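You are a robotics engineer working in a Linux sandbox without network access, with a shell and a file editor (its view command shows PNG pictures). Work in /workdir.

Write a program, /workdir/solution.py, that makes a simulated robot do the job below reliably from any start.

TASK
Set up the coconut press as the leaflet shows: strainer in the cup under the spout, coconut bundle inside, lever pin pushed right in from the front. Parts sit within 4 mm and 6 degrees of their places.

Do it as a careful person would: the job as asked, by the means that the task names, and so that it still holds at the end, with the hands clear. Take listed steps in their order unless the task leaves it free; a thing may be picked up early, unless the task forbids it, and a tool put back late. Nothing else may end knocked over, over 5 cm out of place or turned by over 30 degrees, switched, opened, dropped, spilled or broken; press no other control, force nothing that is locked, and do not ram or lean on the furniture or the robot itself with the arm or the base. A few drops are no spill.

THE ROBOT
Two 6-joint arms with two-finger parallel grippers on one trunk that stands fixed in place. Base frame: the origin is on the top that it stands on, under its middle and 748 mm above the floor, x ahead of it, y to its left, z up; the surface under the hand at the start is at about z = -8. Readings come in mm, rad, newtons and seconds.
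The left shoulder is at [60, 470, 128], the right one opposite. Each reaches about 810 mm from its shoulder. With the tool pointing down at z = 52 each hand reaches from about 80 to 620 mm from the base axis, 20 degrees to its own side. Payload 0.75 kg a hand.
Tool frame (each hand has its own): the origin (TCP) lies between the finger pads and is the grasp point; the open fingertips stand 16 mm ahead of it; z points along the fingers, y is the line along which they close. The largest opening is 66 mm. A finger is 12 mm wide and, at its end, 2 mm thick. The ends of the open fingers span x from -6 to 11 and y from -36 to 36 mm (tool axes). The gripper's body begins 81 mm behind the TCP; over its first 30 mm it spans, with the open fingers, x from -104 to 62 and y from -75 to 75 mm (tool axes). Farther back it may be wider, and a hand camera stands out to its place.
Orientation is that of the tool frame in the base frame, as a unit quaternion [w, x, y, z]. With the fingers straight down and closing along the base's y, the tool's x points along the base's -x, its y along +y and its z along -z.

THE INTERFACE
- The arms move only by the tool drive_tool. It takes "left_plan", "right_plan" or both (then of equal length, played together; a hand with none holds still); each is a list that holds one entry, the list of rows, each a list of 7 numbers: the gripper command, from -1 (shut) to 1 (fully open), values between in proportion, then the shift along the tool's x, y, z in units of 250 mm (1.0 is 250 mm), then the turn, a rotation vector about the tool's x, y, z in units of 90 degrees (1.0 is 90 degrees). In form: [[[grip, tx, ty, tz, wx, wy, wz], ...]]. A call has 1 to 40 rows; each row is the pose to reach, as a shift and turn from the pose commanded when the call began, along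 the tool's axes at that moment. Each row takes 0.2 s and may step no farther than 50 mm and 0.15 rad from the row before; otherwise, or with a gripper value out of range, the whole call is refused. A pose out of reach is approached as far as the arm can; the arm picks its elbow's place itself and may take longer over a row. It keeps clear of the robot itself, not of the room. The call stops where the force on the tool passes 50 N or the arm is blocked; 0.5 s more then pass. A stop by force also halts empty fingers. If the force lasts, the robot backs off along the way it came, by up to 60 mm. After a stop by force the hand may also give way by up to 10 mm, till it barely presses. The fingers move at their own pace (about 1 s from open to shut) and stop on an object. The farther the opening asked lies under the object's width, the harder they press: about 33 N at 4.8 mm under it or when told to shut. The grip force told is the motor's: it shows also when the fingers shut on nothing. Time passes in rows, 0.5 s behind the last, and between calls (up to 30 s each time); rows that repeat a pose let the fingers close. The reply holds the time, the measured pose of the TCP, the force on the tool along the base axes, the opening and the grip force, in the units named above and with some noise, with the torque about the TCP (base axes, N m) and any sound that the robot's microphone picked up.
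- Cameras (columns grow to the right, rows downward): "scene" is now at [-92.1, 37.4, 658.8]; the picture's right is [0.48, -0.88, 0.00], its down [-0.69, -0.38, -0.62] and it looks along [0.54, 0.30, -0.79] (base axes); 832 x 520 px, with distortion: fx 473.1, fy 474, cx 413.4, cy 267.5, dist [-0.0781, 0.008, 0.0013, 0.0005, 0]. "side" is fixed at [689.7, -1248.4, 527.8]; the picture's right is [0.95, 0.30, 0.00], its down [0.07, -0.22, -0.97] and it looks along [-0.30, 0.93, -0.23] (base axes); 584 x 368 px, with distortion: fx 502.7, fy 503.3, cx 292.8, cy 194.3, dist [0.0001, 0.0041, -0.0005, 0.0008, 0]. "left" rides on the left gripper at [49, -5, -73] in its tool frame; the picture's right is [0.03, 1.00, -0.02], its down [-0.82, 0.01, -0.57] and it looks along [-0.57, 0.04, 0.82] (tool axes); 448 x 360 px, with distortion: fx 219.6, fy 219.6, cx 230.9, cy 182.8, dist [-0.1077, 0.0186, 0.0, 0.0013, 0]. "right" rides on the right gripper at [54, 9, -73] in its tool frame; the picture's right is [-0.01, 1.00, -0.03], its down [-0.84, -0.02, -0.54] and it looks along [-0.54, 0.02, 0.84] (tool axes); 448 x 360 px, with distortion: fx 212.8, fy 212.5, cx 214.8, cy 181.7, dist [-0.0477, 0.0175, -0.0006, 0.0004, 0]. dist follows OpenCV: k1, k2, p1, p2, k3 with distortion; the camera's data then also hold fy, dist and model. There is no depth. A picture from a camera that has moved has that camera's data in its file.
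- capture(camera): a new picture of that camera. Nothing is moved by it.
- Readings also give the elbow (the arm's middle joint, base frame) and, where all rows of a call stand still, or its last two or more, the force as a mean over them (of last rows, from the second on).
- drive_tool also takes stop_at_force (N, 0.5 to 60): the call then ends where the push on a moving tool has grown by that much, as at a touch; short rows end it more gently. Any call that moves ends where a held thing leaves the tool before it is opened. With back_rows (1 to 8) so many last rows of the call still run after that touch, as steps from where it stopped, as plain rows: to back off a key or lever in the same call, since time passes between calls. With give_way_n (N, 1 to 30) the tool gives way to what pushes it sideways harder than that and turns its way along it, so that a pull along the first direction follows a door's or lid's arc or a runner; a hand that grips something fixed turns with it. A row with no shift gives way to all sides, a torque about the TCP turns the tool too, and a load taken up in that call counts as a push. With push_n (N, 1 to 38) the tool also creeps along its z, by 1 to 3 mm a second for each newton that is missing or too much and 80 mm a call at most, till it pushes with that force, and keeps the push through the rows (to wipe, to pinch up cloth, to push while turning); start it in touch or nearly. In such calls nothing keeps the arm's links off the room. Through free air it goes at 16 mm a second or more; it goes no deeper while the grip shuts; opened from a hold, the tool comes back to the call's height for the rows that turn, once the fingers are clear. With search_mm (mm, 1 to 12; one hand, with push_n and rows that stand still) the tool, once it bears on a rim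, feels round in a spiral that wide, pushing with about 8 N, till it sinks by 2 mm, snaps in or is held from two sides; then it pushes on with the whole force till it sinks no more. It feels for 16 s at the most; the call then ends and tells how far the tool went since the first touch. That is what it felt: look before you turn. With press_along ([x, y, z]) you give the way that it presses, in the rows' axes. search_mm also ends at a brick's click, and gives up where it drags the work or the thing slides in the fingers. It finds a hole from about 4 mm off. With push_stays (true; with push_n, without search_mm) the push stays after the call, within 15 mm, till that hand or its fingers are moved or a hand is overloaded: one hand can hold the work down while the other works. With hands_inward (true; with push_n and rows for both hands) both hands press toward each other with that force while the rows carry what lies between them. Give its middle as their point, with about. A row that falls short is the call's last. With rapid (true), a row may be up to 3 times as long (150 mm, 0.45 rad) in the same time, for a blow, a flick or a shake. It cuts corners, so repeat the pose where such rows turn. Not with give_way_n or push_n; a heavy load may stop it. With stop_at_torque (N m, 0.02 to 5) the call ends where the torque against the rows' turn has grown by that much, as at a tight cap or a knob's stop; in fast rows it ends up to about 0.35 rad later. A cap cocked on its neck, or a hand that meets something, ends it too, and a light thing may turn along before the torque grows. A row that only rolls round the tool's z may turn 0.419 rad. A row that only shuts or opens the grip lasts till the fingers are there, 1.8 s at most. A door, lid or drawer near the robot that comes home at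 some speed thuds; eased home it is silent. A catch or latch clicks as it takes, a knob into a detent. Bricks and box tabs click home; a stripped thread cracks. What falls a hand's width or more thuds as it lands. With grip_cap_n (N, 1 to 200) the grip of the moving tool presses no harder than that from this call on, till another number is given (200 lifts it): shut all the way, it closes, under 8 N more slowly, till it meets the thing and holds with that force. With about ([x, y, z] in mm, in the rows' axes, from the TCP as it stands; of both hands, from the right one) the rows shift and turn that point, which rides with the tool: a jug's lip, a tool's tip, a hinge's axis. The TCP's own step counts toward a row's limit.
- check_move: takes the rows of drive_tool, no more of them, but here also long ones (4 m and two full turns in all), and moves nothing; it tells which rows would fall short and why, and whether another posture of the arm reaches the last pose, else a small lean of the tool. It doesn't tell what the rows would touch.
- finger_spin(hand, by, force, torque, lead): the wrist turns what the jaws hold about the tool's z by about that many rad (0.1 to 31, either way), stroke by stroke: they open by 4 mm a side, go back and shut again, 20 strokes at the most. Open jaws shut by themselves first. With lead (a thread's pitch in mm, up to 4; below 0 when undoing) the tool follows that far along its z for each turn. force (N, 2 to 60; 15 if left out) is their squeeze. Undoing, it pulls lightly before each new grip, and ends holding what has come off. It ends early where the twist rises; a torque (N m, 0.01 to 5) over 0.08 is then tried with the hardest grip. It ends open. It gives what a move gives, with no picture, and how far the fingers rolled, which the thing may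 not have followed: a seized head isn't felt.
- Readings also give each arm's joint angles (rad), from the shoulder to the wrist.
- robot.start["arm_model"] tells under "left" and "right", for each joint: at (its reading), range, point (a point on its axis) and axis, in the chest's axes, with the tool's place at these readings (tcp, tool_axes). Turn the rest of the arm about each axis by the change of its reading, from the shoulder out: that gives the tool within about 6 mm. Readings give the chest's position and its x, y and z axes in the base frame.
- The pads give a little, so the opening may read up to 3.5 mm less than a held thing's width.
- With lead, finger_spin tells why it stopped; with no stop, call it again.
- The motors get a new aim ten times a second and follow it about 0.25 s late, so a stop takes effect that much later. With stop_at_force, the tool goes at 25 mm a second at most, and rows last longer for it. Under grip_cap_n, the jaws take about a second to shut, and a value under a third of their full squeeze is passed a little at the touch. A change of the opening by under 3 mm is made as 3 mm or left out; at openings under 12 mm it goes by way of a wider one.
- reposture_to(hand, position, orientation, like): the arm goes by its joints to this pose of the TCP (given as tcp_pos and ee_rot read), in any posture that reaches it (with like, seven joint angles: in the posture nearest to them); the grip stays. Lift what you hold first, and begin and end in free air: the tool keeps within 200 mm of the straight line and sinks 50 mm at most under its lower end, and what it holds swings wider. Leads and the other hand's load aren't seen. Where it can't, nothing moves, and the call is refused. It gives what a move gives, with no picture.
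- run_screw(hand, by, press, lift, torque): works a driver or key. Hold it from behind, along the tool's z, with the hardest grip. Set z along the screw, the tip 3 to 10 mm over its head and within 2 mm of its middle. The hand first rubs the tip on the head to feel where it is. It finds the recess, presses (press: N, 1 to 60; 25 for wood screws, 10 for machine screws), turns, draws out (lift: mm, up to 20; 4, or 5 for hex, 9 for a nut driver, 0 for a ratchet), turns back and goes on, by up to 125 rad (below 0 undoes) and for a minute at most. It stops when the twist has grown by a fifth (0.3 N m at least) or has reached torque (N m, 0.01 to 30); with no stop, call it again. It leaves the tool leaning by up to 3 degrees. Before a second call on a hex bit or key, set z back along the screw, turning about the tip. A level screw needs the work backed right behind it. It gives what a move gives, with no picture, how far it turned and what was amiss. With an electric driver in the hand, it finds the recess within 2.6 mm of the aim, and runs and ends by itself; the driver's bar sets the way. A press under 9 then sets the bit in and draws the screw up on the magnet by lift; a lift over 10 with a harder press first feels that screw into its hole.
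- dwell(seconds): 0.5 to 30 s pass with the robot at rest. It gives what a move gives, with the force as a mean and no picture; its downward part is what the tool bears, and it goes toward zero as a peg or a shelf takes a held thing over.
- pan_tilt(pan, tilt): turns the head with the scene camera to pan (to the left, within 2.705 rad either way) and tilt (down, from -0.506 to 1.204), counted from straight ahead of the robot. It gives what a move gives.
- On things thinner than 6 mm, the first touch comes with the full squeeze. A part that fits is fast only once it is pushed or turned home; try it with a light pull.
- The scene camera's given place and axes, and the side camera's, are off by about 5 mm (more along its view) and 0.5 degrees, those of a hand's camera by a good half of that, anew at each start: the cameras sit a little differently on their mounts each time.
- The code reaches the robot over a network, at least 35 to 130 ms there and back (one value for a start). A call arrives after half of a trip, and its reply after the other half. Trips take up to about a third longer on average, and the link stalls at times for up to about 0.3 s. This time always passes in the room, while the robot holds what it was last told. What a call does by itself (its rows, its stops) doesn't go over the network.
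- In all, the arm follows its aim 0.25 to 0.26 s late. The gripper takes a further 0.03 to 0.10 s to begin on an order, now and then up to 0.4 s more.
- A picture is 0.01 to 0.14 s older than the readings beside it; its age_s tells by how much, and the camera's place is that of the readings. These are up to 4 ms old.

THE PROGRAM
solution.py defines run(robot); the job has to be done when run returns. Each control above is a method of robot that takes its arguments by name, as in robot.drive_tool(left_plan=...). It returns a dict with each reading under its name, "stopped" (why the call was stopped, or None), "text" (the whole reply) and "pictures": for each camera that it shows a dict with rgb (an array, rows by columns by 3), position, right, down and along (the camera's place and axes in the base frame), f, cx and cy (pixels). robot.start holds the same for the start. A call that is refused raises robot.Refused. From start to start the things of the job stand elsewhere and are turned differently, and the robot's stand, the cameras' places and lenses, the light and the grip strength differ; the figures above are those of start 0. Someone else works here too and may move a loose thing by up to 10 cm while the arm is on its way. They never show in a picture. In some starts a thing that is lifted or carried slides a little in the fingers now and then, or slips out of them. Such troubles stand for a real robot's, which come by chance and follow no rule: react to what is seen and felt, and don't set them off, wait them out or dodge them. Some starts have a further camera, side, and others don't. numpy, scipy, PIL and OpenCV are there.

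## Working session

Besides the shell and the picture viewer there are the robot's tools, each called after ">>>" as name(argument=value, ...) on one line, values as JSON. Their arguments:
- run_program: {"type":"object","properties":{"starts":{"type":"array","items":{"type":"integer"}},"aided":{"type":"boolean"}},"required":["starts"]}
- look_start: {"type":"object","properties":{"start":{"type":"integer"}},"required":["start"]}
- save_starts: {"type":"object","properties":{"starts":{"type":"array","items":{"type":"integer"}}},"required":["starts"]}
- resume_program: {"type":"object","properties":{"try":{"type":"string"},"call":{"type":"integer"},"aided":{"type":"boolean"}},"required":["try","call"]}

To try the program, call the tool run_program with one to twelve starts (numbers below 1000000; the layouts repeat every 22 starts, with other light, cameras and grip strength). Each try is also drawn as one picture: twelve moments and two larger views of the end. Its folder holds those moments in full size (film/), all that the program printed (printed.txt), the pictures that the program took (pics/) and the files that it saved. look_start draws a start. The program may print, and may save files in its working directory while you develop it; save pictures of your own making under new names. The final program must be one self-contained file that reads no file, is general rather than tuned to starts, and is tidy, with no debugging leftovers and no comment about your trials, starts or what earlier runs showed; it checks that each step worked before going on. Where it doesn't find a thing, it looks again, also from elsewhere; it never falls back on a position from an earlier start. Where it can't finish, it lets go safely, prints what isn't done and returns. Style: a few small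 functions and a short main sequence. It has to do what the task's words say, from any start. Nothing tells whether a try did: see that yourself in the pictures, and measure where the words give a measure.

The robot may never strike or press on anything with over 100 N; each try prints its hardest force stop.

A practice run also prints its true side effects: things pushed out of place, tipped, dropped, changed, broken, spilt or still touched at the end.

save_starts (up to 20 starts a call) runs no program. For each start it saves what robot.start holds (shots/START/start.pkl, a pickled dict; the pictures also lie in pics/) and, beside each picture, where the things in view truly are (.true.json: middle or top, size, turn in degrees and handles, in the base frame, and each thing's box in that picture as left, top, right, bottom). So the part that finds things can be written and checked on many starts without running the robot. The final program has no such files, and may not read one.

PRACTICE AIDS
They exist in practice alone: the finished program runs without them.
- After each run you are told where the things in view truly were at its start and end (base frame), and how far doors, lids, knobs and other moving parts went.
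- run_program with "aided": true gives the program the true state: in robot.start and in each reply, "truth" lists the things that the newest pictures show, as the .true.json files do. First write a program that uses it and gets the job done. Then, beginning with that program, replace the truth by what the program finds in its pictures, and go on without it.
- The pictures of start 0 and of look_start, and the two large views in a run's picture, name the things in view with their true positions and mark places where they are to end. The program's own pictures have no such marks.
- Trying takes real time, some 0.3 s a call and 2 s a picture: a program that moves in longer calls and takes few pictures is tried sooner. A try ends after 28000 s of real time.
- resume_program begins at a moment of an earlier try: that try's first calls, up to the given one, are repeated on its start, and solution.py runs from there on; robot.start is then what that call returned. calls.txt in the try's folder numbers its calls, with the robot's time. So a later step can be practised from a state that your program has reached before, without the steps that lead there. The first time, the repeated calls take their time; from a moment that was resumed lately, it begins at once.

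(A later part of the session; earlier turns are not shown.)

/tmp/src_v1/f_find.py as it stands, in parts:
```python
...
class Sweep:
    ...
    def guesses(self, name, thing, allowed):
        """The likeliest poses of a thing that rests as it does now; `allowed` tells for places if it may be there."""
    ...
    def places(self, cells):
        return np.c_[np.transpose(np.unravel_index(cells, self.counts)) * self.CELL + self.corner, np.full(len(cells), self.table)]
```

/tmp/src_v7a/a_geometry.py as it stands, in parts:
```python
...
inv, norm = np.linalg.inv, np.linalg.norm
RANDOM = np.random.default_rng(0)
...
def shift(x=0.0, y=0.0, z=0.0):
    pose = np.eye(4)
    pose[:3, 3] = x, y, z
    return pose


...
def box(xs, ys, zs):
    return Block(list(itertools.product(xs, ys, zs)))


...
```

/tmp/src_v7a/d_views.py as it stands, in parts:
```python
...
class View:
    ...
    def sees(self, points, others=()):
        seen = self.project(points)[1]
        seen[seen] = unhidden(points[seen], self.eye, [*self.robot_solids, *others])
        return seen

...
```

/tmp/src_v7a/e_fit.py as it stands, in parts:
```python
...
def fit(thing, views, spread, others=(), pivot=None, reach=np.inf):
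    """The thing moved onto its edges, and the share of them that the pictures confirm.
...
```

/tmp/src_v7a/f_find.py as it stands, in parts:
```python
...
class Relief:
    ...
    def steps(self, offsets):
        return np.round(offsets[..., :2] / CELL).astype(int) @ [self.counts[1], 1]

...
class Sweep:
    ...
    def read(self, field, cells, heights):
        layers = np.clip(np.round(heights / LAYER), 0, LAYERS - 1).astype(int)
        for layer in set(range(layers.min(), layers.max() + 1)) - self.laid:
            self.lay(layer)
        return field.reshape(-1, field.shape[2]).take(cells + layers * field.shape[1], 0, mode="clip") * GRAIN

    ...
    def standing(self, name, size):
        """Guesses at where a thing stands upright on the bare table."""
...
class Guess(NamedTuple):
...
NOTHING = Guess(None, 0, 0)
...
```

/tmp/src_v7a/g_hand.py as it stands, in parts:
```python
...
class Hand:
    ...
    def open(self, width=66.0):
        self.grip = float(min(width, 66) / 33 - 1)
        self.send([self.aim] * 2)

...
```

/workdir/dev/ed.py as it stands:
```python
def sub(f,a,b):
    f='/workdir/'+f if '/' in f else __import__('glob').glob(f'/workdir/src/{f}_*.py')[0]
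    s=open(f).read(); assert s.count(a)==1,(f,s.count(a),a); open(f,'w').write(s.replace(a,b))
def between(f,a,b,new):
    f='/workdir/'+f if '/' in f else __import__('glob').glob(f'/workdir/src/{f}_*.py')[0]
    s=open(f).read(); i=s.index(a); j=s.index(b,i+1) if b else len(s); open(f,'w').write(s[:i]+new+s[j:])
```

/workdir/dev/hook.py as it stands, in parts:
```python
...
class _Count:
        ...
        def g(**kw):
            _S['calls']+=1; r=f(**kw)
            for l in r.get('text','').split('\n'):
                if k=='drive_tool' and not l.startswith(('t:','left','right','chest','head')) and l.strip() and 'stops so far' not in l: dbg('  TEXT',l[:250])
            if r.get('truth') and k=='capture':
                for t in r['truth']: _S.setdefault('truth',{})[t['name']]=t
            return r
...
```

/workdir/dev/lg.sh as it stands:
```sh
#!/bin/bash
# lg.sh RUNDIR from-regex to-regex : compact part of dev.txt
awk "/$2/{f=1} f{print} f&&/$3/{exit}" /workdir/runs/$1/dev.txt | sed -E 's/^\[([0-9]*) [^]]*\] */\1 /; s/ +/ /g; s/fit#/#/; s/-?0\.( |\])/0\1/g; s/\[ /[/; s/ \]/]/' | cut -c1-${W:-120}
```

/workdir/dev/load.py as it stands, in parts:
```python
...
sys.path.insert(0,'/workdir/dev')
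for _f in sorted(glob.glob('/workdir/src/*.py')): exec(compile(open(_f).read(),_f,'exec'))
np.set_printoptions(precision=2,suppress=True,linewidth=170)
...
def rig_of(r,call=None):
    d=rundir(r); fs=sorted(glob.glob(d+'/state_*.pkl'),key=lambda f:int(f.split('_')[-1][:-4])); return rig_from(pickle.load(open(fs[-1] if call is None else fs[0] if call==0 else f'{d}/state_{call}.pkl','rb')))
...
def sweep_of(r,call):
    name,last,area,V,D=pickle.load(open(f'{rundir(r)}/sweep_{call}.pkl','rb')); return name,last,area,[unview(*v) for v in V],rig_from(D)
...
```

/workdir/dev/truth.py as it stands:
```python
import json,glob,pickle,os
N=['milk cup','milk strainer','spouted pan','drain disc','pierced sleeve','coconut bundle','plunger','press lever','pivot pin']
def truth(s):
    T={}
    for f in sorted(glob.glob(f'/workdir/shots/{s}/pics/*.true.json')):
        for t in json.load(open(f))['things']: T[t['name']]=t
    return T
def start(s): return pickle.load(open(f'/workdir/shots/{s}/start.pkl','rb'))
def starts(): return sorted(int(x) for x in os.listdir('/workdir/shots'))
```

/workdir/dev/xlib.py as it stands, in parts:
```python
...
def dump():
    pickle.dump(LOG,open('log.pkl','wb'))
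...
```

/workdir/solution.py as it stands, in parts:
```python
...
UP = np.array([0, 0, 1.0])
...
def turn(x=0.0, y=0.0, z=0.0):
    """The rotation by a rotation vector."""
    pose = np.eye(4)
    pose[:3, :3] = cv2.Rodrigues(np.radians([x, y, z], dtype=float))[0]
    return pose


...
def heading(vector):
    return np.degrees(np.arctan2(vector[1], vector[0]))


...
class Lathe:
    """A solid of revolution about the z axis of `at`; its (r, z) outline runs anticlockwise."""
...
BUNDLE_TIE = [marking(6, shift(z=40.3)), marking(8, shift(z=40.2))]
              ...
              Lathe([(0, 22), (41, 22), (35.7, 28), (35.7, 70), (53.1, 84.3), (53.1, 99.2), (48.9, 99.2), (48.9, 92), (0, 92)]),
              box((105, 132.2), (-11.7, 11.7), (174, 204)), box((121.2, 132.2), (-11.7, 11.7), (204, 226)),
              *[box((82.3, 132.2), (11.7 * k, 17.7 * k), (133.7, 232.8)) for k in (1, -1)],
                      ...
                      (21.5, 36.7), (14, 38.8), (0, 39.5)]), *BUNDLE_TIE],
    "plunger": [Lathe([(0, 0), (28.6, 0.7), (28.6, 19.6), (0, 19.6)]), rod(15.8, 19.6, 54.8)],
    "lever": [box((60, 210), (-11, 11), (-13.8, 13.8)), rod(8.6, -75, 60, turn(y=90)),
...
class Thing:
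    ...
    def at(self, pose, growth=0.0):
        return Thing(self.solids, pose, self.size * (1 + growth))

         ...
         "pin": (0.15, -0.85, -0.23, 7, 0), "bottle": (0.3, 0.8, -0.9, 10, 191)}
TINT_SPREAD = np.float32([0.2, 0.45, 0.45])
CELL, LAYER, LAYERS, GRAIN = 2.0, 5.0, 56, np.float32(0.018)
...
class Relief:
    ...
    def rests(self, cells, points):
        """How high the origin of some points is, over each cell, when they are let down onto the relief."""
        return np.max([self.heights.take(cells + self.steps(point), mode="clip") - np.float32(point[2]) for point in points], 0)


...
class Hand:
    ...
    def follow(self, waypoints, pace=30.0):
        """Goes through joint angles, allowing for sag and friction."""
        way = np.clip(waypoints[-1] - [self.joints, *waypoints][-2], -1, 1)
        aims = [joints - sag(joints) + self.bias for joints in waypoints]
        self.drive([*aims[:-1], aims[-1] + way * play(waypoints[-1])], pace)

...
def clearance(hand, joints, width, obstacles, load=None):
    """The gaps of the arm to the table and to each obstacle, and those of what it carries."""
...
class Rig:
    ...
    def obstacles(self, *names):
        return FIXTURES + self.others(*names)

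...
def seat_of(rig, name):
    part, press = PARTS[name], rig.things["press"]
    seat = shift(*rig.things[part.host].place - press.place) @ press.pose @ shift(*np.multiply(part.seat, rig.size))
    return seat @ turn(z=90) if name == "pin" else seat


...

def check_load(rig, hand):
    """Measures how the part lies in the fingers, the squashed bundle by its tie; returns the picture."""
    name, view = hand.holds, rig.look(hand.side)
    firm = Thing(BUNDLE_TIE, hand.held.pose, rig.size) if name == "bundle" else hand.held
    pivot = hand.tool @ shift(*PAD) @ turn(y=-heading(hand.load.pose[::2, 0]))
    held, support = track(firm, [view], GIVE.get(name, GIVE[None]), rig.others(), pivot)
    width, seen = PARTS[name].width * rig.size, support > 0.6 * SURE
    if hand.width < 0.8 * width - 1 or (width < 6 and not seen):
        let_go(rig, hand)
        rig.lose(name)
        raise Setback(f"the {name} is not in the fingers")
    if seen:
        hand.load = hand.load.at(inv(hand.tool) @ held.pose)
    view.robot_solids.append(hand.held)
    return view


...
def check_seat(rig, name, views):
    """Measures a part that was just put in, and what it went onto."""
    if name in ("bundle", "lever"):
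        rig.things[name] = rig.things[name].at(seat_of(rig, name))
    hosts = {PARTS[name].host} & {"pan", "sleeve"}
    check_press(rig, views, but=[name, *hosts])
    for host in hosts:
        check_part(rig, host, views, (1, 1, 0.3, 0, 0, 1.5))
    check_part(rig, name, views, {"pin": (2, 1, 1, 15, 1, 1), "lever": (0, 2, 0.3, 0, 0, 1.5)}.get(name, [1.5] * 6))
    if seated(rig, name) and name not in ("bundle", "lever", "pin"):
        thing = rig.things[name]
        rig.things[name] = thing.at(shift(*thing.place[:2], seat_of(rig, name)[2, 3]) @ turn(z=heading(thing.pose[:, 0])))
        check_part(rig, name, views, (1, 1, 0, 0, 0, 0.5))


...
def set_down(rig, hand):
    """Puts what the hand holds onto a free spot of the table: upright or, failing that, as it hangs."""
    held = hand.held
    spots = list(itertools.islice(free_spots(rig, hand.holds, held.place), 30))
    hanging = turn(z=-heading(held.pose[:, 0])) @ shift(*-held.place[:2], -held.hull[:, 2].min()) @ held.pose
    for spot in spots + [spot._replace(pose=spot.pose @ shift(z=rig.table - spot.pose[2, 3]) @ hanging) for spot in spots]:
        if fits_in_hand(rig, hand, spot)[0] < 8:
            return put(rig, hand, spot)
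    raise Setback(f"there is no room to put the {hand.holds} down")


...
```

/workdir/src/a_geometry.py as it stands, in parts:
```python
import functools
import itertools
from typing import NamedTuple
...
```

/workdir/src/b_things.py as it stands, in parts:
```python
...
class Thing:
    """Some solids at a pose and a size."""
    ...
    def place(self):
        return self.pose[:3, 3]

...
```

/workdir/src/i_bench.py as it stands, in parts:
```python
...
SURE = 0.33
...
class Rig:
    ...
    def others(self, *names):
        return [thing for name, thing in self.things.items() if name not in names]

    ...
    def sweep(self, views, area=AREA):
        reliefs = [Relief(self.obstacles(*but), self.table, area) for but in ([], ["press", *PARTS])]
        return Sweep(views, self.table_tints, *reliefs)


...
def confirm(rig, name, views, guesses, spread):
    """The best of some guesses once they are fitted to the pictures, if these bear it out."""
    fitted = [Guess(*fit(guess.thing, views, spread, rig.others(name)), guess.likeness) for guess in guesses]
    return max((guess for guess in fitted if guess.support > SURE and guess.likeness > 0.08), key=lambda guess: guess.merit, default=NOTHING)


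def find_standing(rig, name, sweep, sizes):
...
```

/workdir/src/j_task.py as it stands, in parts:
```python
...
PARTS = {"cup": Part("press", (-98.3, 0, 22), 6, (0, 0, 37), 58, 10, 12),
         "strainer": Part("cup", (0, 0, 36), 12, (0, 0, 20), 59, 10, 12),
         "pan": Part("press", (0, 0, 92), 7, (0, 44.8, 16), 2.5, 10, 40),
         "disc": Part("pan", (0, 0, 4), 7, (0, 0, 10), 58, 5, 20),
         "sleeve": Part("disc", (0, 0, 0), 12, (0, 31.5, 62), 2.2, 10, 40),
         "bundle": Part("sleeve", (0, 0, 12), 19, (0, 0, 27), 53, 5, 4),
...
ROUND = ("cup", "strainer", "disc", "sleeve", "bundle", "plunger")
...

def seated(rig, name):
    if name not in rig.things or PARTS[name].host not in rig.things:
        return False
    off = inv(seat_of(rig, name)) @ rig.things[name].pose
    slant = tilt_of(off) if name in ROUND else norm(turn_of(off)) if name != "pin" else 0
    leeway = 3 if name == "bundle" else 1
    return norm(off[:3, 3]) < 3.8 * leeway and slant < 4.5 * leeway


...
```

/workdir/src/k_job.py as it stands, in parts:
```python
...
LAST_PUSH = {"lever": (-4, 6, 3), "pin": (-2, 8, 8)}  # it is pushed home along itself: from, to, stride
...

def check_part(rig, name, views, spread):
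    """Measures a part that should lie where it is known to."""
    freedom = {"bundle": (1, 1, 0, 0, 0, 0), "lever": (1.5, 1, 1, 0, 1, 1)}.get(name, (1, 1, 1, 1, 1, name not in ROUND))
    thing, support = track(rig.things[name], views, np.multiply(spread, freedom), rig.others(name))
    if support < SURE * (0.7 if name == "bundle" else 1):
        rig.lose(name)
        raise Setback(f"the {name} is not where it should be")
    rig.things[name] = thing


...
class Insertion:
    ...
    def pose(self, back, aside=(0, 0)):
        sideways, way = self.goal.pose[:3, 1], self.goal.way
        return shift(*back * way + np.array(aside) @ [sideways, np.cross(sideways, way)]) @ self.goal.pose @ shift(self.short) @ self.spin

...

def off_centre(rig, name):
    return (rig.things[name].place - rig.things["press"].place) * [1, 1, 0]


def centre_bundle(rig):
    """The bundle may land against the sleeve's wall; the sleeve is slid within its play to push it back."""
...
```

```bash
cd /workdir; W=110 dev/lg.sh 034_start197 'TAKE lever' 'TAKE pin' | sed -n '1p;9,60p' | grep -v settle; grep -h TEXT runs/034_start197/dev.txt | head -3 | cut -c1-300; sed -n 82,85p runs/034_start197/calls.txt; sed -n 449,452p runs/034_start197/calls.txt; grep -l "out of reach" runs/0[23]*/printed.txt
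```

```text
395 TAKE lever left effort 3.1 seat tilt 0 [-66. 14. 112. 0 53. 29.]
411 #113 lever 0.83 [0.1 -0.3 -0.6 0 -1.1 -0.1]
413 #114 lever 0.71 [-0.1 0 0.2 0 0 0]
415 #115 lever 0.70 [0 0 0.1 0 0 0]
425 creep 0.1 11,6,4 -13,-9,36 -3,-4,-21 -3,-4,1 F [7. -9. 7.]
426 #116 lever 0.65 [0 0 0.1 0 -6.3 -0.2]
426 NOTE peck lever
427 creep -1.9 1,5,19 F [-8. 11. -8.]
428 #117 lever 0.69 [-0.1 0 0.4 0 0.2 0.1]
433 creep -0.5 1,-1,6 9,1,1 9,5,-7 1,4,-5 F [9. -12. 8.]
434 #118 lever 0.69 [0.1 -0.1 -0.3 0 -7. 0]
434 NOTE peck lever
435 creep -0.2 -2,5,2 F [-10 12. -7.]
436 #119 lever 0.66 [0.1 0 0 0 0 0]
445 creep -0.7 -1,3,1 2,-2,22 -5,7,21 -3,12,13 9,-0,-7 F [2. -2. 4.]
446 #120 lever 0.67 [0 0.1 -0.1 0 -6.7 -0.1]
446 NOTE peck lever
448 creep -0.4 -4,2,-24 4,-4,4 F [4. -5. 1.]
449 #121 lever 0.70 [-0.1 0 -0.5 0 -0.3 0]
451 SETBACK the left arm was stopped: out of reach
452 #122 lever 0.68 [0.1 -0.1 0.6 0 0.5 0]
455 #123 lever 0.79 [0.1 0 0 0 -1.8 0.2]
458 #124 lever 0.77 [-0.1 -0.1 -0.4 0 -0.3 0]
462 creep 0.4 -3,-3,17 5,4,4 4,-2,4 F [-1. 1. 3.]
463 #125 lever 0.70 [-0.1 -0.1 -0.4 0 -0.3 0.1]
467 creep -0.1 -7,6,-2 -10,5,-6 -4,-0,-1 F [0 0 -7.]
470 #126 lever 0.54 [-1.9 1.4 0 0 0 -0.7]
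470 TAKE lever left effort 3.9 seat tilt 0 [-42. 0 132. 0 47. 139.]
473 #127 whole 0.67 [0.3 -0.8 -0.7 0 0 0]
473 #128 whole 0.75 [0.2 0.6 -0.1 0 0 0]
476 #129 lever 0.64 [0 0.1 -1.2 0 0 0]
480 #130 lever 0.65 [0.2 0.2 -0.1 0 0 -0.1]
486 creep 0.1 7,-1,22 -3,-15,6 5,4,4 8,-7,2 3,-2,9 1,0,1 F [0 0 4.]
487 shut 19.5 23.7
489 #131 lever 0.84 [0.7 0.1 0.3 0 0 -0.1]
492 #132 lever 0.65 [-0.1 0 0 0 -0.1 0]
497 #133 lever 0.67 [-0.1 0 0.1 0 0 0]
508 creep 0.3 2,-3,-7 0,-1,-13 1,-2,8 0,-1,3 F [7. -8. 2.]
509 #134 lever 0.70 [0 0 0 0 -0.1 0]
516 creep -0.4 3,-5,-10 -6,6,-1 6,5,16 2,3,-2 6,-2,9 3,2,8 -0,-1,-4 F [4. -5. 2.]
517 #135 lever 0.71 [0.2 0 0.1 0 -1. -0.1]
523 creep 4.8 -1,1,0 3,2,-3 11,30,-2 18,32,0 17,31,-5 17,29,-5 F [-10 17. -5.]
531 creep -1.7 -8,13,-34 -8,4,-1 -11,-4,-9 6,3,17 F [-2. 4. -3.]
82 157.5 s drive_tool
83 158.3 s drive_tool
84 160.3 s dwell
85 163.9 s drive_tool
449 650.4 s capture
450 652.1 s drive_tool
451 654.2 s dwell
452 654.2 s capture
runs/020_start3/printed.txt
runs/027_start131/printed.txt
runs/034_start197/printed.txt
```

```bash
cd /workdir/dev; cat t8.py | cut -c1-260; sed -n 41,70p load.py | cut -c1-240
```

```text
from load import *
import glob,sys
for d in sorted(glob.glob('/workdir/runs/02[367]_*'))[int(sys.argv[1])::2]:
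    ns=sorted(int(f.split('_')[-1][:-4]) for f in glob.glob(d+'/sweep_*.pkl'))
    if not ns: continue
    n=ns[0]
    try: old=pickle.load(open(d+'/state_%d.pkl'%n,'rb'))['things']
    except FileNotFoundError: continue
    name,last,area,V,g=sweep_of(d.split('/')[-1],n)
    sw=g.sweep(V); find_standing(g,'press',sw,(0.93,0.97,1.01,1.05))
    g.things['leaflet']=find_leaflet(g); sw.relief.add(g.things['leaflet'])
    for k in PARTS: find_standing(g,k,sw,[g.size])
    find_standing(g,'bottle',sw,[1.0])
    out=[]
    for k in set(old)|set(g.things):
        if k=='leaflet': continue
        if k not in old or k not in g.things: out.append((k,k in old,k in g.things)); continue
        s=step_between(old[k][0],g.things[k].pose)
        if norm(s[:3])>1.5 or (k not in ROUND+('bottle',) and norm(s[3:])>2): out.append((k,s.round(1).tolist()))
    print(d[-12:],out,flush=True)
        out[n]=dict(names=[k for k,_,_ in before],before=one(before),after=one(after),sup=sup,spread=spread,pivot=pv,others=mk(others),views=V)
_h=open('/workdir/dev/hook.py').read(); exec(_h[_h.index('def _restore'):_h.index('class _Count')])
def rig_from(D):
    class R: start=pickle.load(open('/workdir/shots/0/start.pkl','rb'))
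    g=Rig(R); _restore(g,D); return g
def rig_of(r,call=None):
    d=rundir(r); fs=sorted(glob.glob(d+'/state_*.pkl'),key=lambda f:int(f.split('_')[-1][:-4])); return rig_from(pickle.load(open(fs[-1] if call is None else fs[0] if call==0 else f'{d}/state_{call}.pkl','rb')))
def unview(cam,pic,pose,arms):
    v=View(cam,pic,None); v.pose=pose
    for s,fr,w in arms: v.robot_solids+=fingers(fr[2],w)+([] if s==cam else arm_solids(fr))
    return v
def sweep_of(r,call):
    name,last,area,V,D=pickle.load(open(f'{rundir(r)}/sweep_{call}.pkl','rb')); return name,last,area,[unview(*v) for v in V],rig_from(D)
def set_joints(h,j):
    t=np.radians((j-h.offsets)*JOINT_SIGNS[h.side]); h.rig.reading[h.side+'_joint angles']=np.insert(t,2,0)
def why(g,h,tool,width,skip=()):
    j=h.joints_at(tool); return j.round(),{k:round(float(clearance(h,j,width,[t]).min()),1) for k,t in [*g.things.items(),*enumerate(FIXTURES)] if k not in skip and clearance(h,j,width,[t]).min()<8}
STARTS=(0,1,2,3,4,27,6,7,8,9,10,11,12)
def survey_of(s):
    L=pickle.load(open(glob.glob(f'/workdir/runs/00[67]_start{s}/log.pkl')[0],'rb')); cal=Calibration(); V=[]
    cal.values,cal.points=pickle.load(open('/workdir/dev/g3.pkl','rb'))[s]
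    for cam,p,j,w,tag in L['views']:
        if tag: continue
        v=View(cam,p,j.get(cam)); V.append(v); v.pose=cal.correct(v)
        for k in j:
            fr=shift(*cal.errors(k)[2])@links(k,j[k]+cal.errors(k)[1]); v.robot_solids+=fingers(fr[2],w[k])+([] if k==cam else arm_solids(fr))
    return cal,V
```

```bash
cd /workdir/dev; cat > t15.py <<'E'
from load import *
T=[]
for d in sorted(glob.glob('/workdir/runs/03[34]_*')):
    n=min(int(f.split('_')[-1][:-4]) for f in glob.glob(d+'/sweep_*.pkl')); r=d.split('/')[-1]
    V=sweep_of(r,n)[3]; g=rig_of(r,n); g.things.pop('bottle',None); sw=g.sweep(V)
    G=[(fit(x.thing,V,(3,3,1.5,0,0,2),g.others()),x) for x in sw.standing('bottle',1.0)]
    (t,s),x=max(G,key=lambda a:a[0][1])
    print(r[-3:],' '.join('(%.0f,%.0f r%.2f l%.2f s%.2f)'%(*a.place[:2],x.support,x.likeness,b) for (a,b),x in G),sw.read(sw.tints,sw.relief.steps(t.place[None,:2]-sw.relief.corner),np.array(191))[0],flush=True)
E
python t15.py
```

```text
176 (597,-172 r0.24 l0.20 s0.48) (259,572 r0.23 l0.02 s0.10) (82,332 r0.20 l0.05 s0.10) (328,-333 r0.16 l0.06 s0.12) [ 0.23  0.59 -0.94  0.  ]
177 (435,-270 r0.34 l0.08 s0.57) (227,548 r0.28 l0.02 s0.13) (47,325 r0.22 l0.04 s0.10) (317,-374 r0.18 l0.06 s0.11) [ 0.07  0.54 -0.38  0.  ]
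180 (671,417 r0.35 l0.21 s0.54) (296,-375 r0.14 l0.07 s0.08) (98,256 r0.19 l0.03 s0.10) (269,542 r0.18 l0.03 s0.10) [ 0.23  0.76 -0.68  0.  ]
183 (581,-263 r0.32 l0.17 s0.56) (525,553 r0.20 l0.02 s0.20) (251,579 r0.20 l0.02 s0.16) (686,603 r0.19 l0.02 s0.18) [ 0.27  0.54 -0.68  0.  ]
184 (635,-239 r0.30 l0.14 s0.59) (-0,650 r0.21 l0.03 s0.19) (618,-233 r0.18 l0.05 s0.32) (294,-378 r0.15 l0.08 s0.10) [ 0.16  0.5  -0.79  0.  ]
185 (169,-267 r0.40 l0.08 s0.59) (241,-276 r0.22 l0.05 s0.12) (419,511 r0.20 l0.02 s0.12) (471,571 r0.19 l0.03 s0.12) [ 0.11  0.49 -0.02  0.  ]
188 (267,-345 r0.17 l0.05 s0.09) (610,-357 r0.17 l0.04 s0.11) (469,-366 r0.17 l0.04 s0.10) (460,575 r0.17 l0.02 s0.09) [ 0.11 -0.2  -0.88  0.  ]
190 (208,-300 r0.40 l0.07 s0.63) (254,534 r0.22 l0.03 s0.16) (433,257 r0.21 l0.03 s0.16) (442,-315 r0.18 l0.06 s0.13) [ 0.09  0.47 -0.05  0.  ]
191 (552,511 r0.29 l0.14 s0.53) (12,227 r0.31 l0.02 s0.13) (535,499 r0.22 l0.04 s0.21) (269,588 r0.23 l0.02 s0.18) [ 0.18  0.49 -0.76  2.  ]
192 (653,-377 r0.20 l0.04 s0.08) (200,586 r0.20 l0.02 s0.10) (490,663 r0.11 l0.11 s0.42) (143,-236 r0.18 l0.03 s0.12) [0.07 0.09 0.07 0.  ]
193 (141,-251 r0.36 l0.04 s0.54) (380,618 r0.21 l0.02 s0.11) (220,-269 r0.19 l0.03 s0.11) (264,565 r0.19 l0.02 s0.10) [0.05 0.36 0.14 0.  ]
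194 (620,-221 r0.34 l0.27 s0.57) (168,-271 r0.21 l0.03 s0.18) (293,557 r0.21 l0.02 s0.10) (365,-293 r0.19 l0.03 s0.11) [ 0.25  0.79 -0.9   0.  ]
195 (560,-375 r0.23 l0.02 s0.15) (544,658 r0.22 l0.02 s0.18) (70,247 r0.21 l0.02 s0.12) (197,-333 r0.15 l0.07 s0.09) [-0.09  0.13  0.29  0.77]
196 (501,-258 r0.39 l0.17 s0.51) (73,319 r0.17 l0.05 s0.07) (532,539 r0.19 l0.03 s0.12) (340,533 r0.18 l0.03 s0.11) [ 0.29  0.61 -0.54  2.  ]
197 (327,521 r0.25 l0.02 s0.13) (644,-296 r0.20 l0.06 s0.41) (514,-233 r0.18 l0.06 s0.10) (660,-303 r0.20 l0.03 s0.68) [0. 0. 0. 0.]
```

```bash
cd /workdir/dev; python - <<'E'
from ed import *
sub('i','''    fitted = [Guess(*fit(guess.thing, views, spread, rig.others(name)), guess.likeness) for guess in guesses]
    return max((guess for guess in fitted if guess.support > SURE and guess.likeness > 0.08), key=lambda guess: guess.merit, default=NOTHING)
''','''    fitted = [Guess(*fit(guess.thing, views, spread, rig.others(name)), guess.likeness)
              for guess in guesses if guess.likeness > 0.08 or name == "bottle"]
    return max((guess for guess in fitted if guess.support > SURE), key=lambda guess: guess.merit, default=NOTHING)
''')
sub('j','''def seated(rig, name):
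''','''def seated(rig, name):
    """Whether a part sits on its host, in line with that or with the press's axis."""
''')
sub('j','''    return norm(off[:3, 3]) < 3.8 * leeway and''','''    aside = min(norm(off[:2, 3]), norm(off_centre(rig, name)))
    return np.hypot(aside, off[2, 3]) < 3.8 * leeway and''')
sub('k','''def off_centre(rig, name):
    return (rig.things[name].place - rig.things["press"].place) * [1, 1, 0]


''','')
sub('j','def seated(rig, name):','''def off_centre(rig, name):
    return (rig.things[name].place - rig.things["press"].place) * [1, 1, 0]


def seated(rig, name):''')
E
cd /workdir; grep -h ' find ' runs/0[23]*/dev.txt | grep like | awk '{n=$4; l=$NF; s=$(NF-2); if(!(n in ml)||l<ml[n])ml[n]=l; if(!(n in ms)||s<ms[n])ms[n]=s; c[n]++; if(l<0.12)lo[n]++} END{for(n in ml)print n,c[n],"minlike",ml[n],"n<.12",lo[n]+0,"minsup",ms[n]}'; grep ' find .* none' runs/02[3-7]*/dev.txt runs/03*/dev.txt | grep '\[3[5-9] ' | grep -v bottle
```

```text
pan 61 minlike 0.17 n<.12 0 minsup 0.42
press 51 minlike 0.10 n<.12 1 minsup 0.49
strainer 59 minlike 0.15 n<.12 0 minsup 0.48
bundle 54 minlike 0.20 n<.12 0 minsup 0.45
plunger 57 minlike 0.12 n<.12 0 minsup 0.44
pin 65 minlike 0.10 n<.12 1 minsup 0.39
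cup 63 minlike 0.17 n<.12 0 minsup 0.36
disc 58 minlike 0.14 n<.12 0 minsup 0.57
lever 66 minlike 0.13 n<.12 0 minsup 0.35
bottle 41 minlike 0.08 n<.12 5 minsup 0.42
sleeve 63 minlike 0.14 n<.12 0 minsup 0.36
```

```bash
cd /workdir/dev; python - <<'E'
from ed import *
sub('i','or name == "bottle"]','or name not in PARTS]')
sub('i','"""The best of some guesses once they are fitted to the pictures, if these bear it out."""','"""The best of some guesses once they are fitted to the pictures, if these bear it out; a part must have its colour."""')
sub('a','import functools\n','''"""Sets up the coconut press: cup, strainer, pan, disc, sleeve, bundle, plunger, lever and pin, in this order.

The hands' cameras look over the table; from these pictures the arms are calibrated and the things are found by
their outlines. Each part is then taken, measured in the fingers, eased into its place and measured there.
A part that has been moved or has slipped is looked for and taken again.
"""

import functools
''')
E
cd /workdir; cat src/*.py > /tmp/final.py; python - <<'E'
import ast,re,collections
s=open('/tmp/final.py').read(); t=ast.parse(s)
words=collections.Counter(re.findall(r'\w+',s))
for n in ast.walk(t):
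    if isinstance(n,(ast.FunctionDef,ast.ClassDef)):
        if words[n.name]<2: print('unused',n.name)
        if isinstance(n,ast.FunctionDef):
            if n.end_lineno-n.lineno>24: print('long',n.name,n.end_lineno-n.lineno)
            loads={x.id for x in ast.walk(n) if isinstance(x,ast.Name) and isinstance(x.ctx,ast.Load)}
            for x in ast.walk(n):
                nm=x.id if isinstance(x,ast.Name) else x.arg if isinstance(x,ast.arg) else None
                if nm and nm not in loads and nm not in('_','self'): print('unusedvar',n.name,nm)
    if isinstance(n,ast.Name) and n.id.isupper() and words[n.id]<2: print('unused',n.id)
    if isinstance(n,ast.Attribute) and isinstance(n.ctx,ast.Store) and words[n.attr]<2: print('attr',n.attr)
L=s.split('\n'); print(len(L),[sum(len(l)>k for l in L) for k in (100,120,125,130,135,140)])
E
grep -n '.\{131,\}' src/*.py
```

```text
long fit 28
long grips 25
unusedvar edges eye
long solve 31
1697 [200, 37, 21, 8, 3, 0]
src/f_find.py:57:        """The mean and the faintest tint, and the mean edge direction (at twice its angle) times the powers of the rays' slant."""
src/f_find.py:168:        yaws, tilts = range(-30, 31, 3), [turn(y=k * (2.5 + 0.7 * abs(k))) @ turn(x=roll) for k in range(-7, 8) for roll in (0, 90)]
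src/h_plan.py:78:        """The cost of a way, reckoned only until it is `enough`; how much closer to things it comes than is wanted, and than is safe."""
src/i_bench.py:40:        return ["press"] + [name for name in PARTS if name in self.things and self.things[name].hull[:, 2].min() > self.table + 12]
src/i_bench.py:141:    return Thing([own], pose), Thing([*beside, box(top * lean + np.array([75, 300]), (-1000, 1000), (foot, 900))], pose @ shift(-20))
src/j_task.py:109:        holds = [(abs(x) / 10 + abs(roll) / 20, shift(x) @ holds[0][1] @ turn(x=roll)) for x in (0, -24, 24, 48) for roll in (0, 90)]
src/j_task.py:130:    return min(((effort(hand, goal.pose @ spin @ grip, width, obstacles, approach), spin) for spin in spins), key=lambda choice: choice[0])
src/k_job.py:108:        return shift(*back * way + np.array(aside) @ [sideways, np.cross(sideways, way)]) @ self.goal.pose @ shift(self.short) @ self.spin
```

```bash
cd /workdir; grep -n '.\{121,\}' src/*.py | grep -v '.\{153,\}' | sed 's/^src\/\(.\)[a-z_]*\.py/\1/; s/:  */: /'
```

```text
b:17: Lathe([(0, 22), (41, 22), (35.7, 28), (35.7, 70), (53.1, 84.3), (53.1, 99.2), (48.9, 99.2), (48.9, 92), (0, 92)]),
b:28: "bundle": [Lathe([(0, 0), (17, 0), (22.7, 1.5), (25.3, 3.8), (26.8, 7), (27.6, 14), (27, 24), (25.6, 31.5), (24, 34.6),
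d:183: self.values -= np.linalg.solve(matrix - (share @ point_values).sum(0), vector - (share @ point_error).sum(0)[:, 0])
e:12: seen = RANDOM.permutation(np.flatnonzero(view.sees(points, others) & (norm(points - pivot[:3, 3], axis=1) < reach)))[:most]
e:19: by_shift = np.stack([((view.project(points + 0.1 * axis)[0] - pixels) * across).sum(1) * 10 for axis in pivot[:3, :3].T], 1)
e:49: shares = cv2.remap(np.minimum(ridge, 1).astype(np.float32), columns, rows + 0 * columns, cv2.INTER_LINEAR).mean(1)
f:6:TINTS = {"press": (0.3, -0.05, -0.55, 30, 92), "cup": (-0.06, 0.15, -0.04, 24, 44), "strainer": (-0.53, -0.08, -0.2, 24, 22),
f:24: self.places = np.c_[np.transpose(np.unravel_index(self.cells, self.counts)) * CELL + self.corner, table + 0 * self.cells]
f:45: return np.max([self.heights.take(cells + self.steps(point), mode="clip") - np.float32(point[2]) for point in points], 0)
f:53: self.views, self.table_tints, self.relief, self.open, self.laid = views, table_tints, relief, steep.heights < 25, set()
f:57: """The mean and the faintest tint, and the mean edge direction (at twice its angle) times the powers of the rays' slant."""
f:136: guesses.append(Guess(thing.at(shift(*relief.places[cells[k]] + rests[k] * UP) @ thing.pose), scores[k], like[k]))
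f:168: yaws, tilts = range(-30, 31, 3), [turn(y=k * (2.5 + 0.7 * abs(k))) @ turn(x=roll) for k in range(-7, 8) for roll in (0, 90)]
g:88: poses = [links(self.side, joints - self.offsets)[2] for joints in self.between([self.aimed_joints, *aims], pace)]
h:37: groups += [(carry(frames[k], np.linspace(low, high, 8)[:, None] * UP), radius + 5) for k, radius, low, high in ARM[1:]]
i:40: return ["press"] + [name for name in PARTS if name in self.things and self.things[name].hull[:, 2].min() > self.table + 12]
i:43: return max([self.table] + [thing.hull[:, 2].max() for thing in self.others("leaflet", "bottle", *self.mounted())])
i:120: colours = [view.sample(view.project(top[view.sees(top)])[0][None])[0] for view in views if view.camera == camera]
i:125: """A wedge round the points that lie in the largest slanted plane; the leaflets in line with it and the wall behind."""
i:141: return Thing([own], pose), Thing([*beside, box(top * lean + np.array([75, 300]), (-1000, 1000), (foot, 900))], pose @ shift(-20))
i:159: """The best of some guesses once they are fitted to the pictures, if these bear it out; a part must have its colour."""
i:194: stands = [tool for tool in stands if np.isfinite(effort(hand, tool, 66, rig.obstacles() + rig.clutter, 10 * UP, 15))]
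i:197: travel(hand, max(stands, key=lambda tool: norm(visited - tool[:3, 3], axis=1).min() - 0.5 * norm(tool[:3, 3] - place)))
j:109: holds = [(abs(x) / 10 + abs(roll) / 20, shift(x) @ holds[0][1] @ turn(x=roll)) for x in (0, -24, 24, 48) for roll in (0, 90)]
j:143: total += 6 * sum(other is hand and norm(step_between(tool, failed)) < 22 for other, failed in rig.failed_grasps)
j:154: places = np.array(list(itertools.product(range(100, 460, 20), range(-120, 560, 20), [rig.table - thing.hull[:, 2].min()])))
k:9:GIVE = {None: (2, 0.5, 2, 1.5, 4, 1.5), "pin": (2, 0.5, 2, 6, 4, 1.5), "lever": (0.6, 0.5, 2, 0, 4, 1.5), "bundle": (1.5, 1, 2)}
k:14: freedom = {"bundle": (1, 1, 0, 0, 0, 0), "lever": (1.5, 1, 1, 0, 1, 1)}.get(name, (1, 1, 1, 1, 1, name not in ROUND))
k:94: hand.follow([max(lifts, key=lambda lift: min(12, *clearance(hand, lift, hand.width, rig.obstacles(), hand.load)))], 10)
k:104: self.short, self.home, self.stride = LAST_PUSH[self.name] if goal.on_press and self.name in LAST_PUSH else (0, 0, 0)
k:130: self.hand.settle(self.tool(self.goal.depth + 4, aside), self.goal.way, 0.45, carry(self.hand.load.pose, self.lead))
k:164: if goal.on_press and hand.holds == "lever" and hand.width > abs(hand.load.pose[1, 1:3]).round() @ (22, 28) * rig.size + 0.7:
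k:198: rig.things[name] = thing.at(shift(*thing.place[:2], seat_of(rig, name)[2, 3]) @ turn(z=heading(thing.pose[:, 0])))
k:226: for spot in spots + [spot._replace(pose=spot.pose @ shift(z=rig.table - spot.pose[2, 3]) @ hanging) for spot in spots]:
```

```bash
cd /workdir/dev; cp -r ../src /tmp/src_v8; python - <<'E'
from ed import *
sub('f','"""The mean and the faintest tint, and the mean edge direction (at twice its angle) times the powers of the rays\' slant."""','"""The mean and faintest tint; the mean edge direction (at twice its angle) times powers of the rays\' slant."""')
sub('h','"""The cost of a way, reckoned only until it is `enough`; how much closer to things it comes than is wanted, and than is safe."""','"""A way\'s cost, reckoned up to `enough`; how much closer to things it comes than is wanted, and than is safe."""')
sub('i','"""A wedge round the points that lie in the largest slanted plane; the leaflets in line with it and the wall behind."""','"""A wedge round the points in the largest slanted plane; the leaflets in line with it and the wall behind."""')
sub('i','"""The best of some guesses once they are fitted to the pictures, if these bear it out; a part must have its colour."""','"""The best of some guesses after fitting, if the pictures bear it out; a part must also have its colour."""')
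sub('f','self.views, self.table_tints, self.relief, self.open, self.laid = views, table_tints, relief, steep.heights < 25, set()','self.views, self.table_tints, self.relief = views, table_tints, relief\n        self.open, self.laid = steep.heights < 25, set()')
sub('f','yaws, tilts = range(-30, 31, 3), [','yaws = range(-30, 31, 3)\n        tilts = [')
sub('i','''    return Thing([own], pose), Thing([*beside, box(top * lean + np.array([75, 300]), (-1000, 1000), (foot, 900))], pose @ shift(-20))''','''    wall = box(top * lean + np.array([75, 300]), (-1000, 1000), (foot, 900))
    return Thing([own], pose), Thing([*beside, wall], pose @ shift(-20))''')
sub('e','''    seen = RANDOM.permutation(np.flatnonzero(view.sees(points, others) & (norm(points - pivot[:3, 3], axis=1) < reach)))[:most]''','''    seen = view.sees(points, others) & (norm(points - pivot[:3, 3], axis=1) < reach)
    seen = RANDOM.permutation(np.flatnonzero(seen))[:most]''')
sub('k','''        self.short, self.home, self.stride = LAST_PUSH[self.name] if goal.on_press and self.name in LAST_PUSH else (0, 0, 0)''','''        self.short, self.home, self.stride = LAST_PUSH.get(self.name, (0, 0, 0)) if goal.on_press else (0, 0, 0)''')
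sub('k','''        return shift(*back * way + np.array(aside) @ [sideways, np.cross(sideways, way)]) @ self.goal.pose @ shift(self.short) @ self.spin''','''        offset = back * way + np.array(aside) @ [sideways, np.cross(sideways, way)]
        return shift(*offset) @ self.goal.pose @ shift(self.short) @ self.spin''')
sub('k','''    if goal.on_press and hand.holds == "lever" and hand.width > abs(hand.load.pose[1, 1:3]).round() @ (22, 28) * rig.size + 0.7:
''','''    askew = hand.holds == "lever" and hand.width > abs(hand.load.pose[1, 1:3]).round() @ (22, 28) * rig.size + 0.7
    if goal.on_press and askew:
''')
sub('k','''    freedom = {"bundle": (1, 1, 0, 0, 0, 0), "lever": (1.5, 1, 1, 0, 1, 1)}.get(name, (1, 1, 1, 1, 1, name not in ROUND))''','''    freedom = FREEDOM.get(name, (1, 1, 1, 1, 1, name not in ROUND))''')
sub('k','''

def check_part(''','''FREEDOM = {"bundle": (1, 1, 0, 0, 0, 0), "lever": (1.5, 1, 1, 0, 1, 1)}  # what one picture tells of them at rest


def check_part(''')
import ast,glob,io,tokenize
for f in sorted(glob.glob('/workdir/src/*.py')):
    s=open(f).read(); L=s.split('\n'); stack=[]; C={}; prev=None
    for t in tokenize.generate_tokens(io.StringIO(s).readline):
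        r,c=t.start
        if stack and len(L[r-1])>120 and prev.end[0]==r and (prev.string==',' or t.string in('for','if')) and c<=120 and stack[-1]+len(L[r-1])-c<=120:
            C.setdefault(r,[]).append((len(stack),t.string not in('for','if'),-c,stack[-1]))
        if t.type==tokenize.OP and t.string in '([{': stack.append(c+1)
        if t.type==tokenize.OP and t.string in ')]}': stack.pop()
        prev=t
    for r,o in C.items():
        _,_,c,ind=min(o); L[r-1]=L[r-1][:-c].rstrip()+'\n'+' '*ind+L[r-1][-c:]
    n='\n'.join(L); assert ast.dump(ast.parse(n))==ast.dump(ast.parse(s)); open(f,'w').write(n)
E
cd /workdir; grep -n '.\{121,\}' src/*.py; diff -r /tmp/src_v8 src | grep '^>' | sed 's/^> */> /' | awk 'length<75'; sed -n 5,16p src/k_job.py
```

```text
src/h_plan.py:79:        """A way's cost, reckoned up to `enough`; how much closer to things it comes than is wanted, and than is safe."""
> (0, 92)]),
> (24, 34.6),
> self.values -= np.linalg.solve(matrix - (share @ point_values).sum(0),
> vector - (share @ point_error).sum(0)[:, 0])
> seen = RANDOM.permutation(np.flatnonzero(seen))[:most]
> for axis in pivot[:3, :3].T], 1)
> cv2.INTER_LINEAR).mean(1)
> "strainer": (-0.53, -0.08, -0.2, 24, 22),
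> table + 0 * self.cells]
> for point in points], 0)
> self.views, self.table_tints, self.relief = views, table_tints, relief
> self.open, self.laid = steep.heights < 25, set()
> like[k]))
> yaws = range(-30, 31, 3)
> poses = [links(self.side, joints - self.offsets)[2]
> for joints in self.between([self.aimed_joints, *aims], pace)]
> for k, radius, low, high in ARM[1:]]
> return ["press"] + [name for name in PARTS
> return max([self.table] + [thing.hull[:, 2].max()
> for thing in self.others("leaflet", "bottle", *self.mounted())])
> if view.camera == camera]
> wall = box(top * lean + np.array([75, 300]), (-1000, 1000), (foot, 900))
> return Thing([own], pose), Thing([*beside, wall], pose @ shift(-20))
> stands = [tool for tool in stands
> travel(hand, max(stands,
> for roll in (0, 90)]
> key=lambda choice: choice[0])
> total += 6 * sum(other is hand and norm(step_between(tool, failed)) < 22
> for other, failed in rig.failed_grasps)
> [rig.table - thing.hull[:, 2].min()])))
> "bundle": (1.5, 1, 2)}
> freedom = FREEDOM.get(name, (1, 1, 1, 1, 1, name not in ROUND))
> 10)
> return shift(*offset) @ self.goal.pose @ shift(self.short) @ self.spin
> carry(self.hand.load.pose, self.lead))
> if goal.on_press and askew:
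> rig.things[name] = thing.at(shift(*thing.place[:2],
> seat_of(rig, name)[2, 3]) @ turn(z=heading(thing.pose[:, 0])))
> for spot in spots]:
PECKS = {None: [(0, 0), (0, 0), (1.3, 0), (-1.3, 0), (0, 1.3), (0, -1.3), *itertools.product((1.6, -1.6), repeat=2)],
         "lever": [(0, 0), (1, 0), (-1, 0), (0, 0), (2, 0), (-2, 0)]}
LAST_PUSH = {"lever": (-4, 6, 3), "pin": (-2, 8, 8)}  # it is pushed home along itself: from, to, stride
# How far a part may have given way in the fingers, as far as one picture tells.
GIVE = {None: (2, 0.5, 2, 1.5, 4, 1.5), "pin": (2, 0.5, 2, 6, 4, 1.5), "lever": (0.6, 0.5, 2, 0, 4, 1.5),
        "bundle": (1.5, 1, 2)}
FREEDOM = {"bundle": (1, 1, 0, 0, 0, 0), "lever": (1.5, 1, 1, 0, 1, 1)}  # what one picture tells of them at rest


def check_part(rig, name, views, spread):
    """Measures a part that should lie where it is known to."""
    freedom = FREEDOM.get(name, (1, 1, 1, 1, 1, name not in ROUND))
```

```bash
cd /workdir/dev; python - <<'E'
from ed import *
sub('h','''A way's cost, reckoned up to `enough`; how much closer to things it comes than is wanted, and than is safe.''','''A way's cost, up to `enough`; how much closer to things it comes than is wanted, and than is safe.''')
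between('k','        rig.things[name] = thing.at(shift(*thing.place[:2],','        check_part(rig, name, views, (1, 1, 0','''        level = shift(*thing.place[:2], seat_of(rig, name)[2, 3]) @ turn(z=heading(thing.pose[:, 0]))
        rig.things[name] = thing.at(level)
''')
between('k','    hand.follow([max(lifts','    check_load(rig, hand)','''    freest = max(lifts, key=lambda lift: min(12, *clearance(hand, lift, hand.width, rig.obstacles(), hand.load)))
    hand.follow([freest], 10)
''')
between('k','    for spot in spots + [','        if fits_in_hand','''    spots += [spot._replace(pose=spot.pose @ shift(z=rig.table - spot.pose[2, 3]) @ hanging) for spot in spots]
    for spot in spots:
''')
between('f','                guesses.append(Guess(','        marks =','''                place = relief.places[cells[k]] + rests[k] * UP
                guesses.append(Guess(thing.at(shift(*place) @ thing.pose), scores[k], like[k]))
''')
between('b','Lathe([(0, 22), (41, 22)','              box((105','''Lathe([(0, 22), (41, 22), (35.7, 28), (35.7, 70), (53.1, 84.3),
                     (53.1, 99.2), (48.9, 99.2), (48.9, 92), (0, 92)]),
''')
between('b','"bundle": [Lathe','    "plunger"','''"bundle": [Lathe([(0, 0), (17, 0), (22.7, 1.5), (25.3, 3.8), (26.8, 7), (27.6, 14), (27, 24), (25.6, 31.5),
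                      (24, 34.6), (21.5, 36.7), (14, 38.8), (0, 39.5)]), *BUNDLE_TIE],
''')
between('f','TINTS = {','TINT_SPREAD =','''TINTS = {"press": (0.3, -0.05, -0.55, 30, 92), "cup": (-0.06, 0.15, -0.04, 24, 44),
         "strainer": (-0.53, -0.08, -0.2, 24, 22), "pan": (-0.08, 0.22, 0.1, 35, 15), "disc": (0.14, -0.5, 0.1, 22, 12),
         "sleeve": (-0.03, 0.07, -0.9, 24, 75), "bundle": (-0.04, 0.18, 0.36, 19, 32),
         "plunger": (0.15, -0.3, -0.35, 15, 20), "lever": (0.65, 0, -0.42, 5, 0),
         "pin": (0.15, -0.85, -0.23, 7, 0), "bottle": (0.3, 0.8, -0.9, 10, 191)}
''')
E
cat > chk.py <<'E'
# chk.py < lines "start x,y,z ... (9 parts) panyaw leveryaw": offsets of the end truth from the nominal assembly (press frame fitted to cup, pan, disc, lever, pin)
import sys,numpy as np
from scipy.optimize import least_squares
nom=dict(cup=(-98.3,0,46),strainer=(-98.3,0,70),pan=(-21,0,103),disc=(0,0,102),sleeve=(0,0,133.5),bundle=(0,0,128),plunger=(0,0,175.2),lever=(-22.2,0,218),pin=(100.3,-8,218))
N=np.array(list(nom.values()))
for l in sys.stdin:
    w=l.split(); P=np.array([x.split(',') for x in w[1:10]],float); yaws=np.array(w[10:12],float)
    def off(p):
        c,s=np.cos(p[3]),np.sin(p[3]); return (P-p[:3])@np.array([[c,-s,0],[s,c,0],[0,0,1]])-N*p[4]
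    p=least_squares(lambda p:off(p)[[0,0,2,3,7,8]].ravel(),[*P[3,:2],0,-1.57,1]).x; o=off(p); d=np.linalg.norm(o,axis=1)
    print(w[0],'s%.3f'%p[4],' '.join('%s %.1f'%(k[:4],v) for k,v in zip(nom,d)),'| pinY %.1f yaws'%o[8,1],(yaws-np.degrees(p[3])).round(),'OK' if d.max()<=4 and abs(yaws-np.degrees(p[3])).max()<=6 else 'BAD')
E
cd /workdir; cat src/*.py > solution.py; python -m py_compile solution.py; python -c "import solution"; grep -c '.\{121,\}' solution.py
```

```text
0
```

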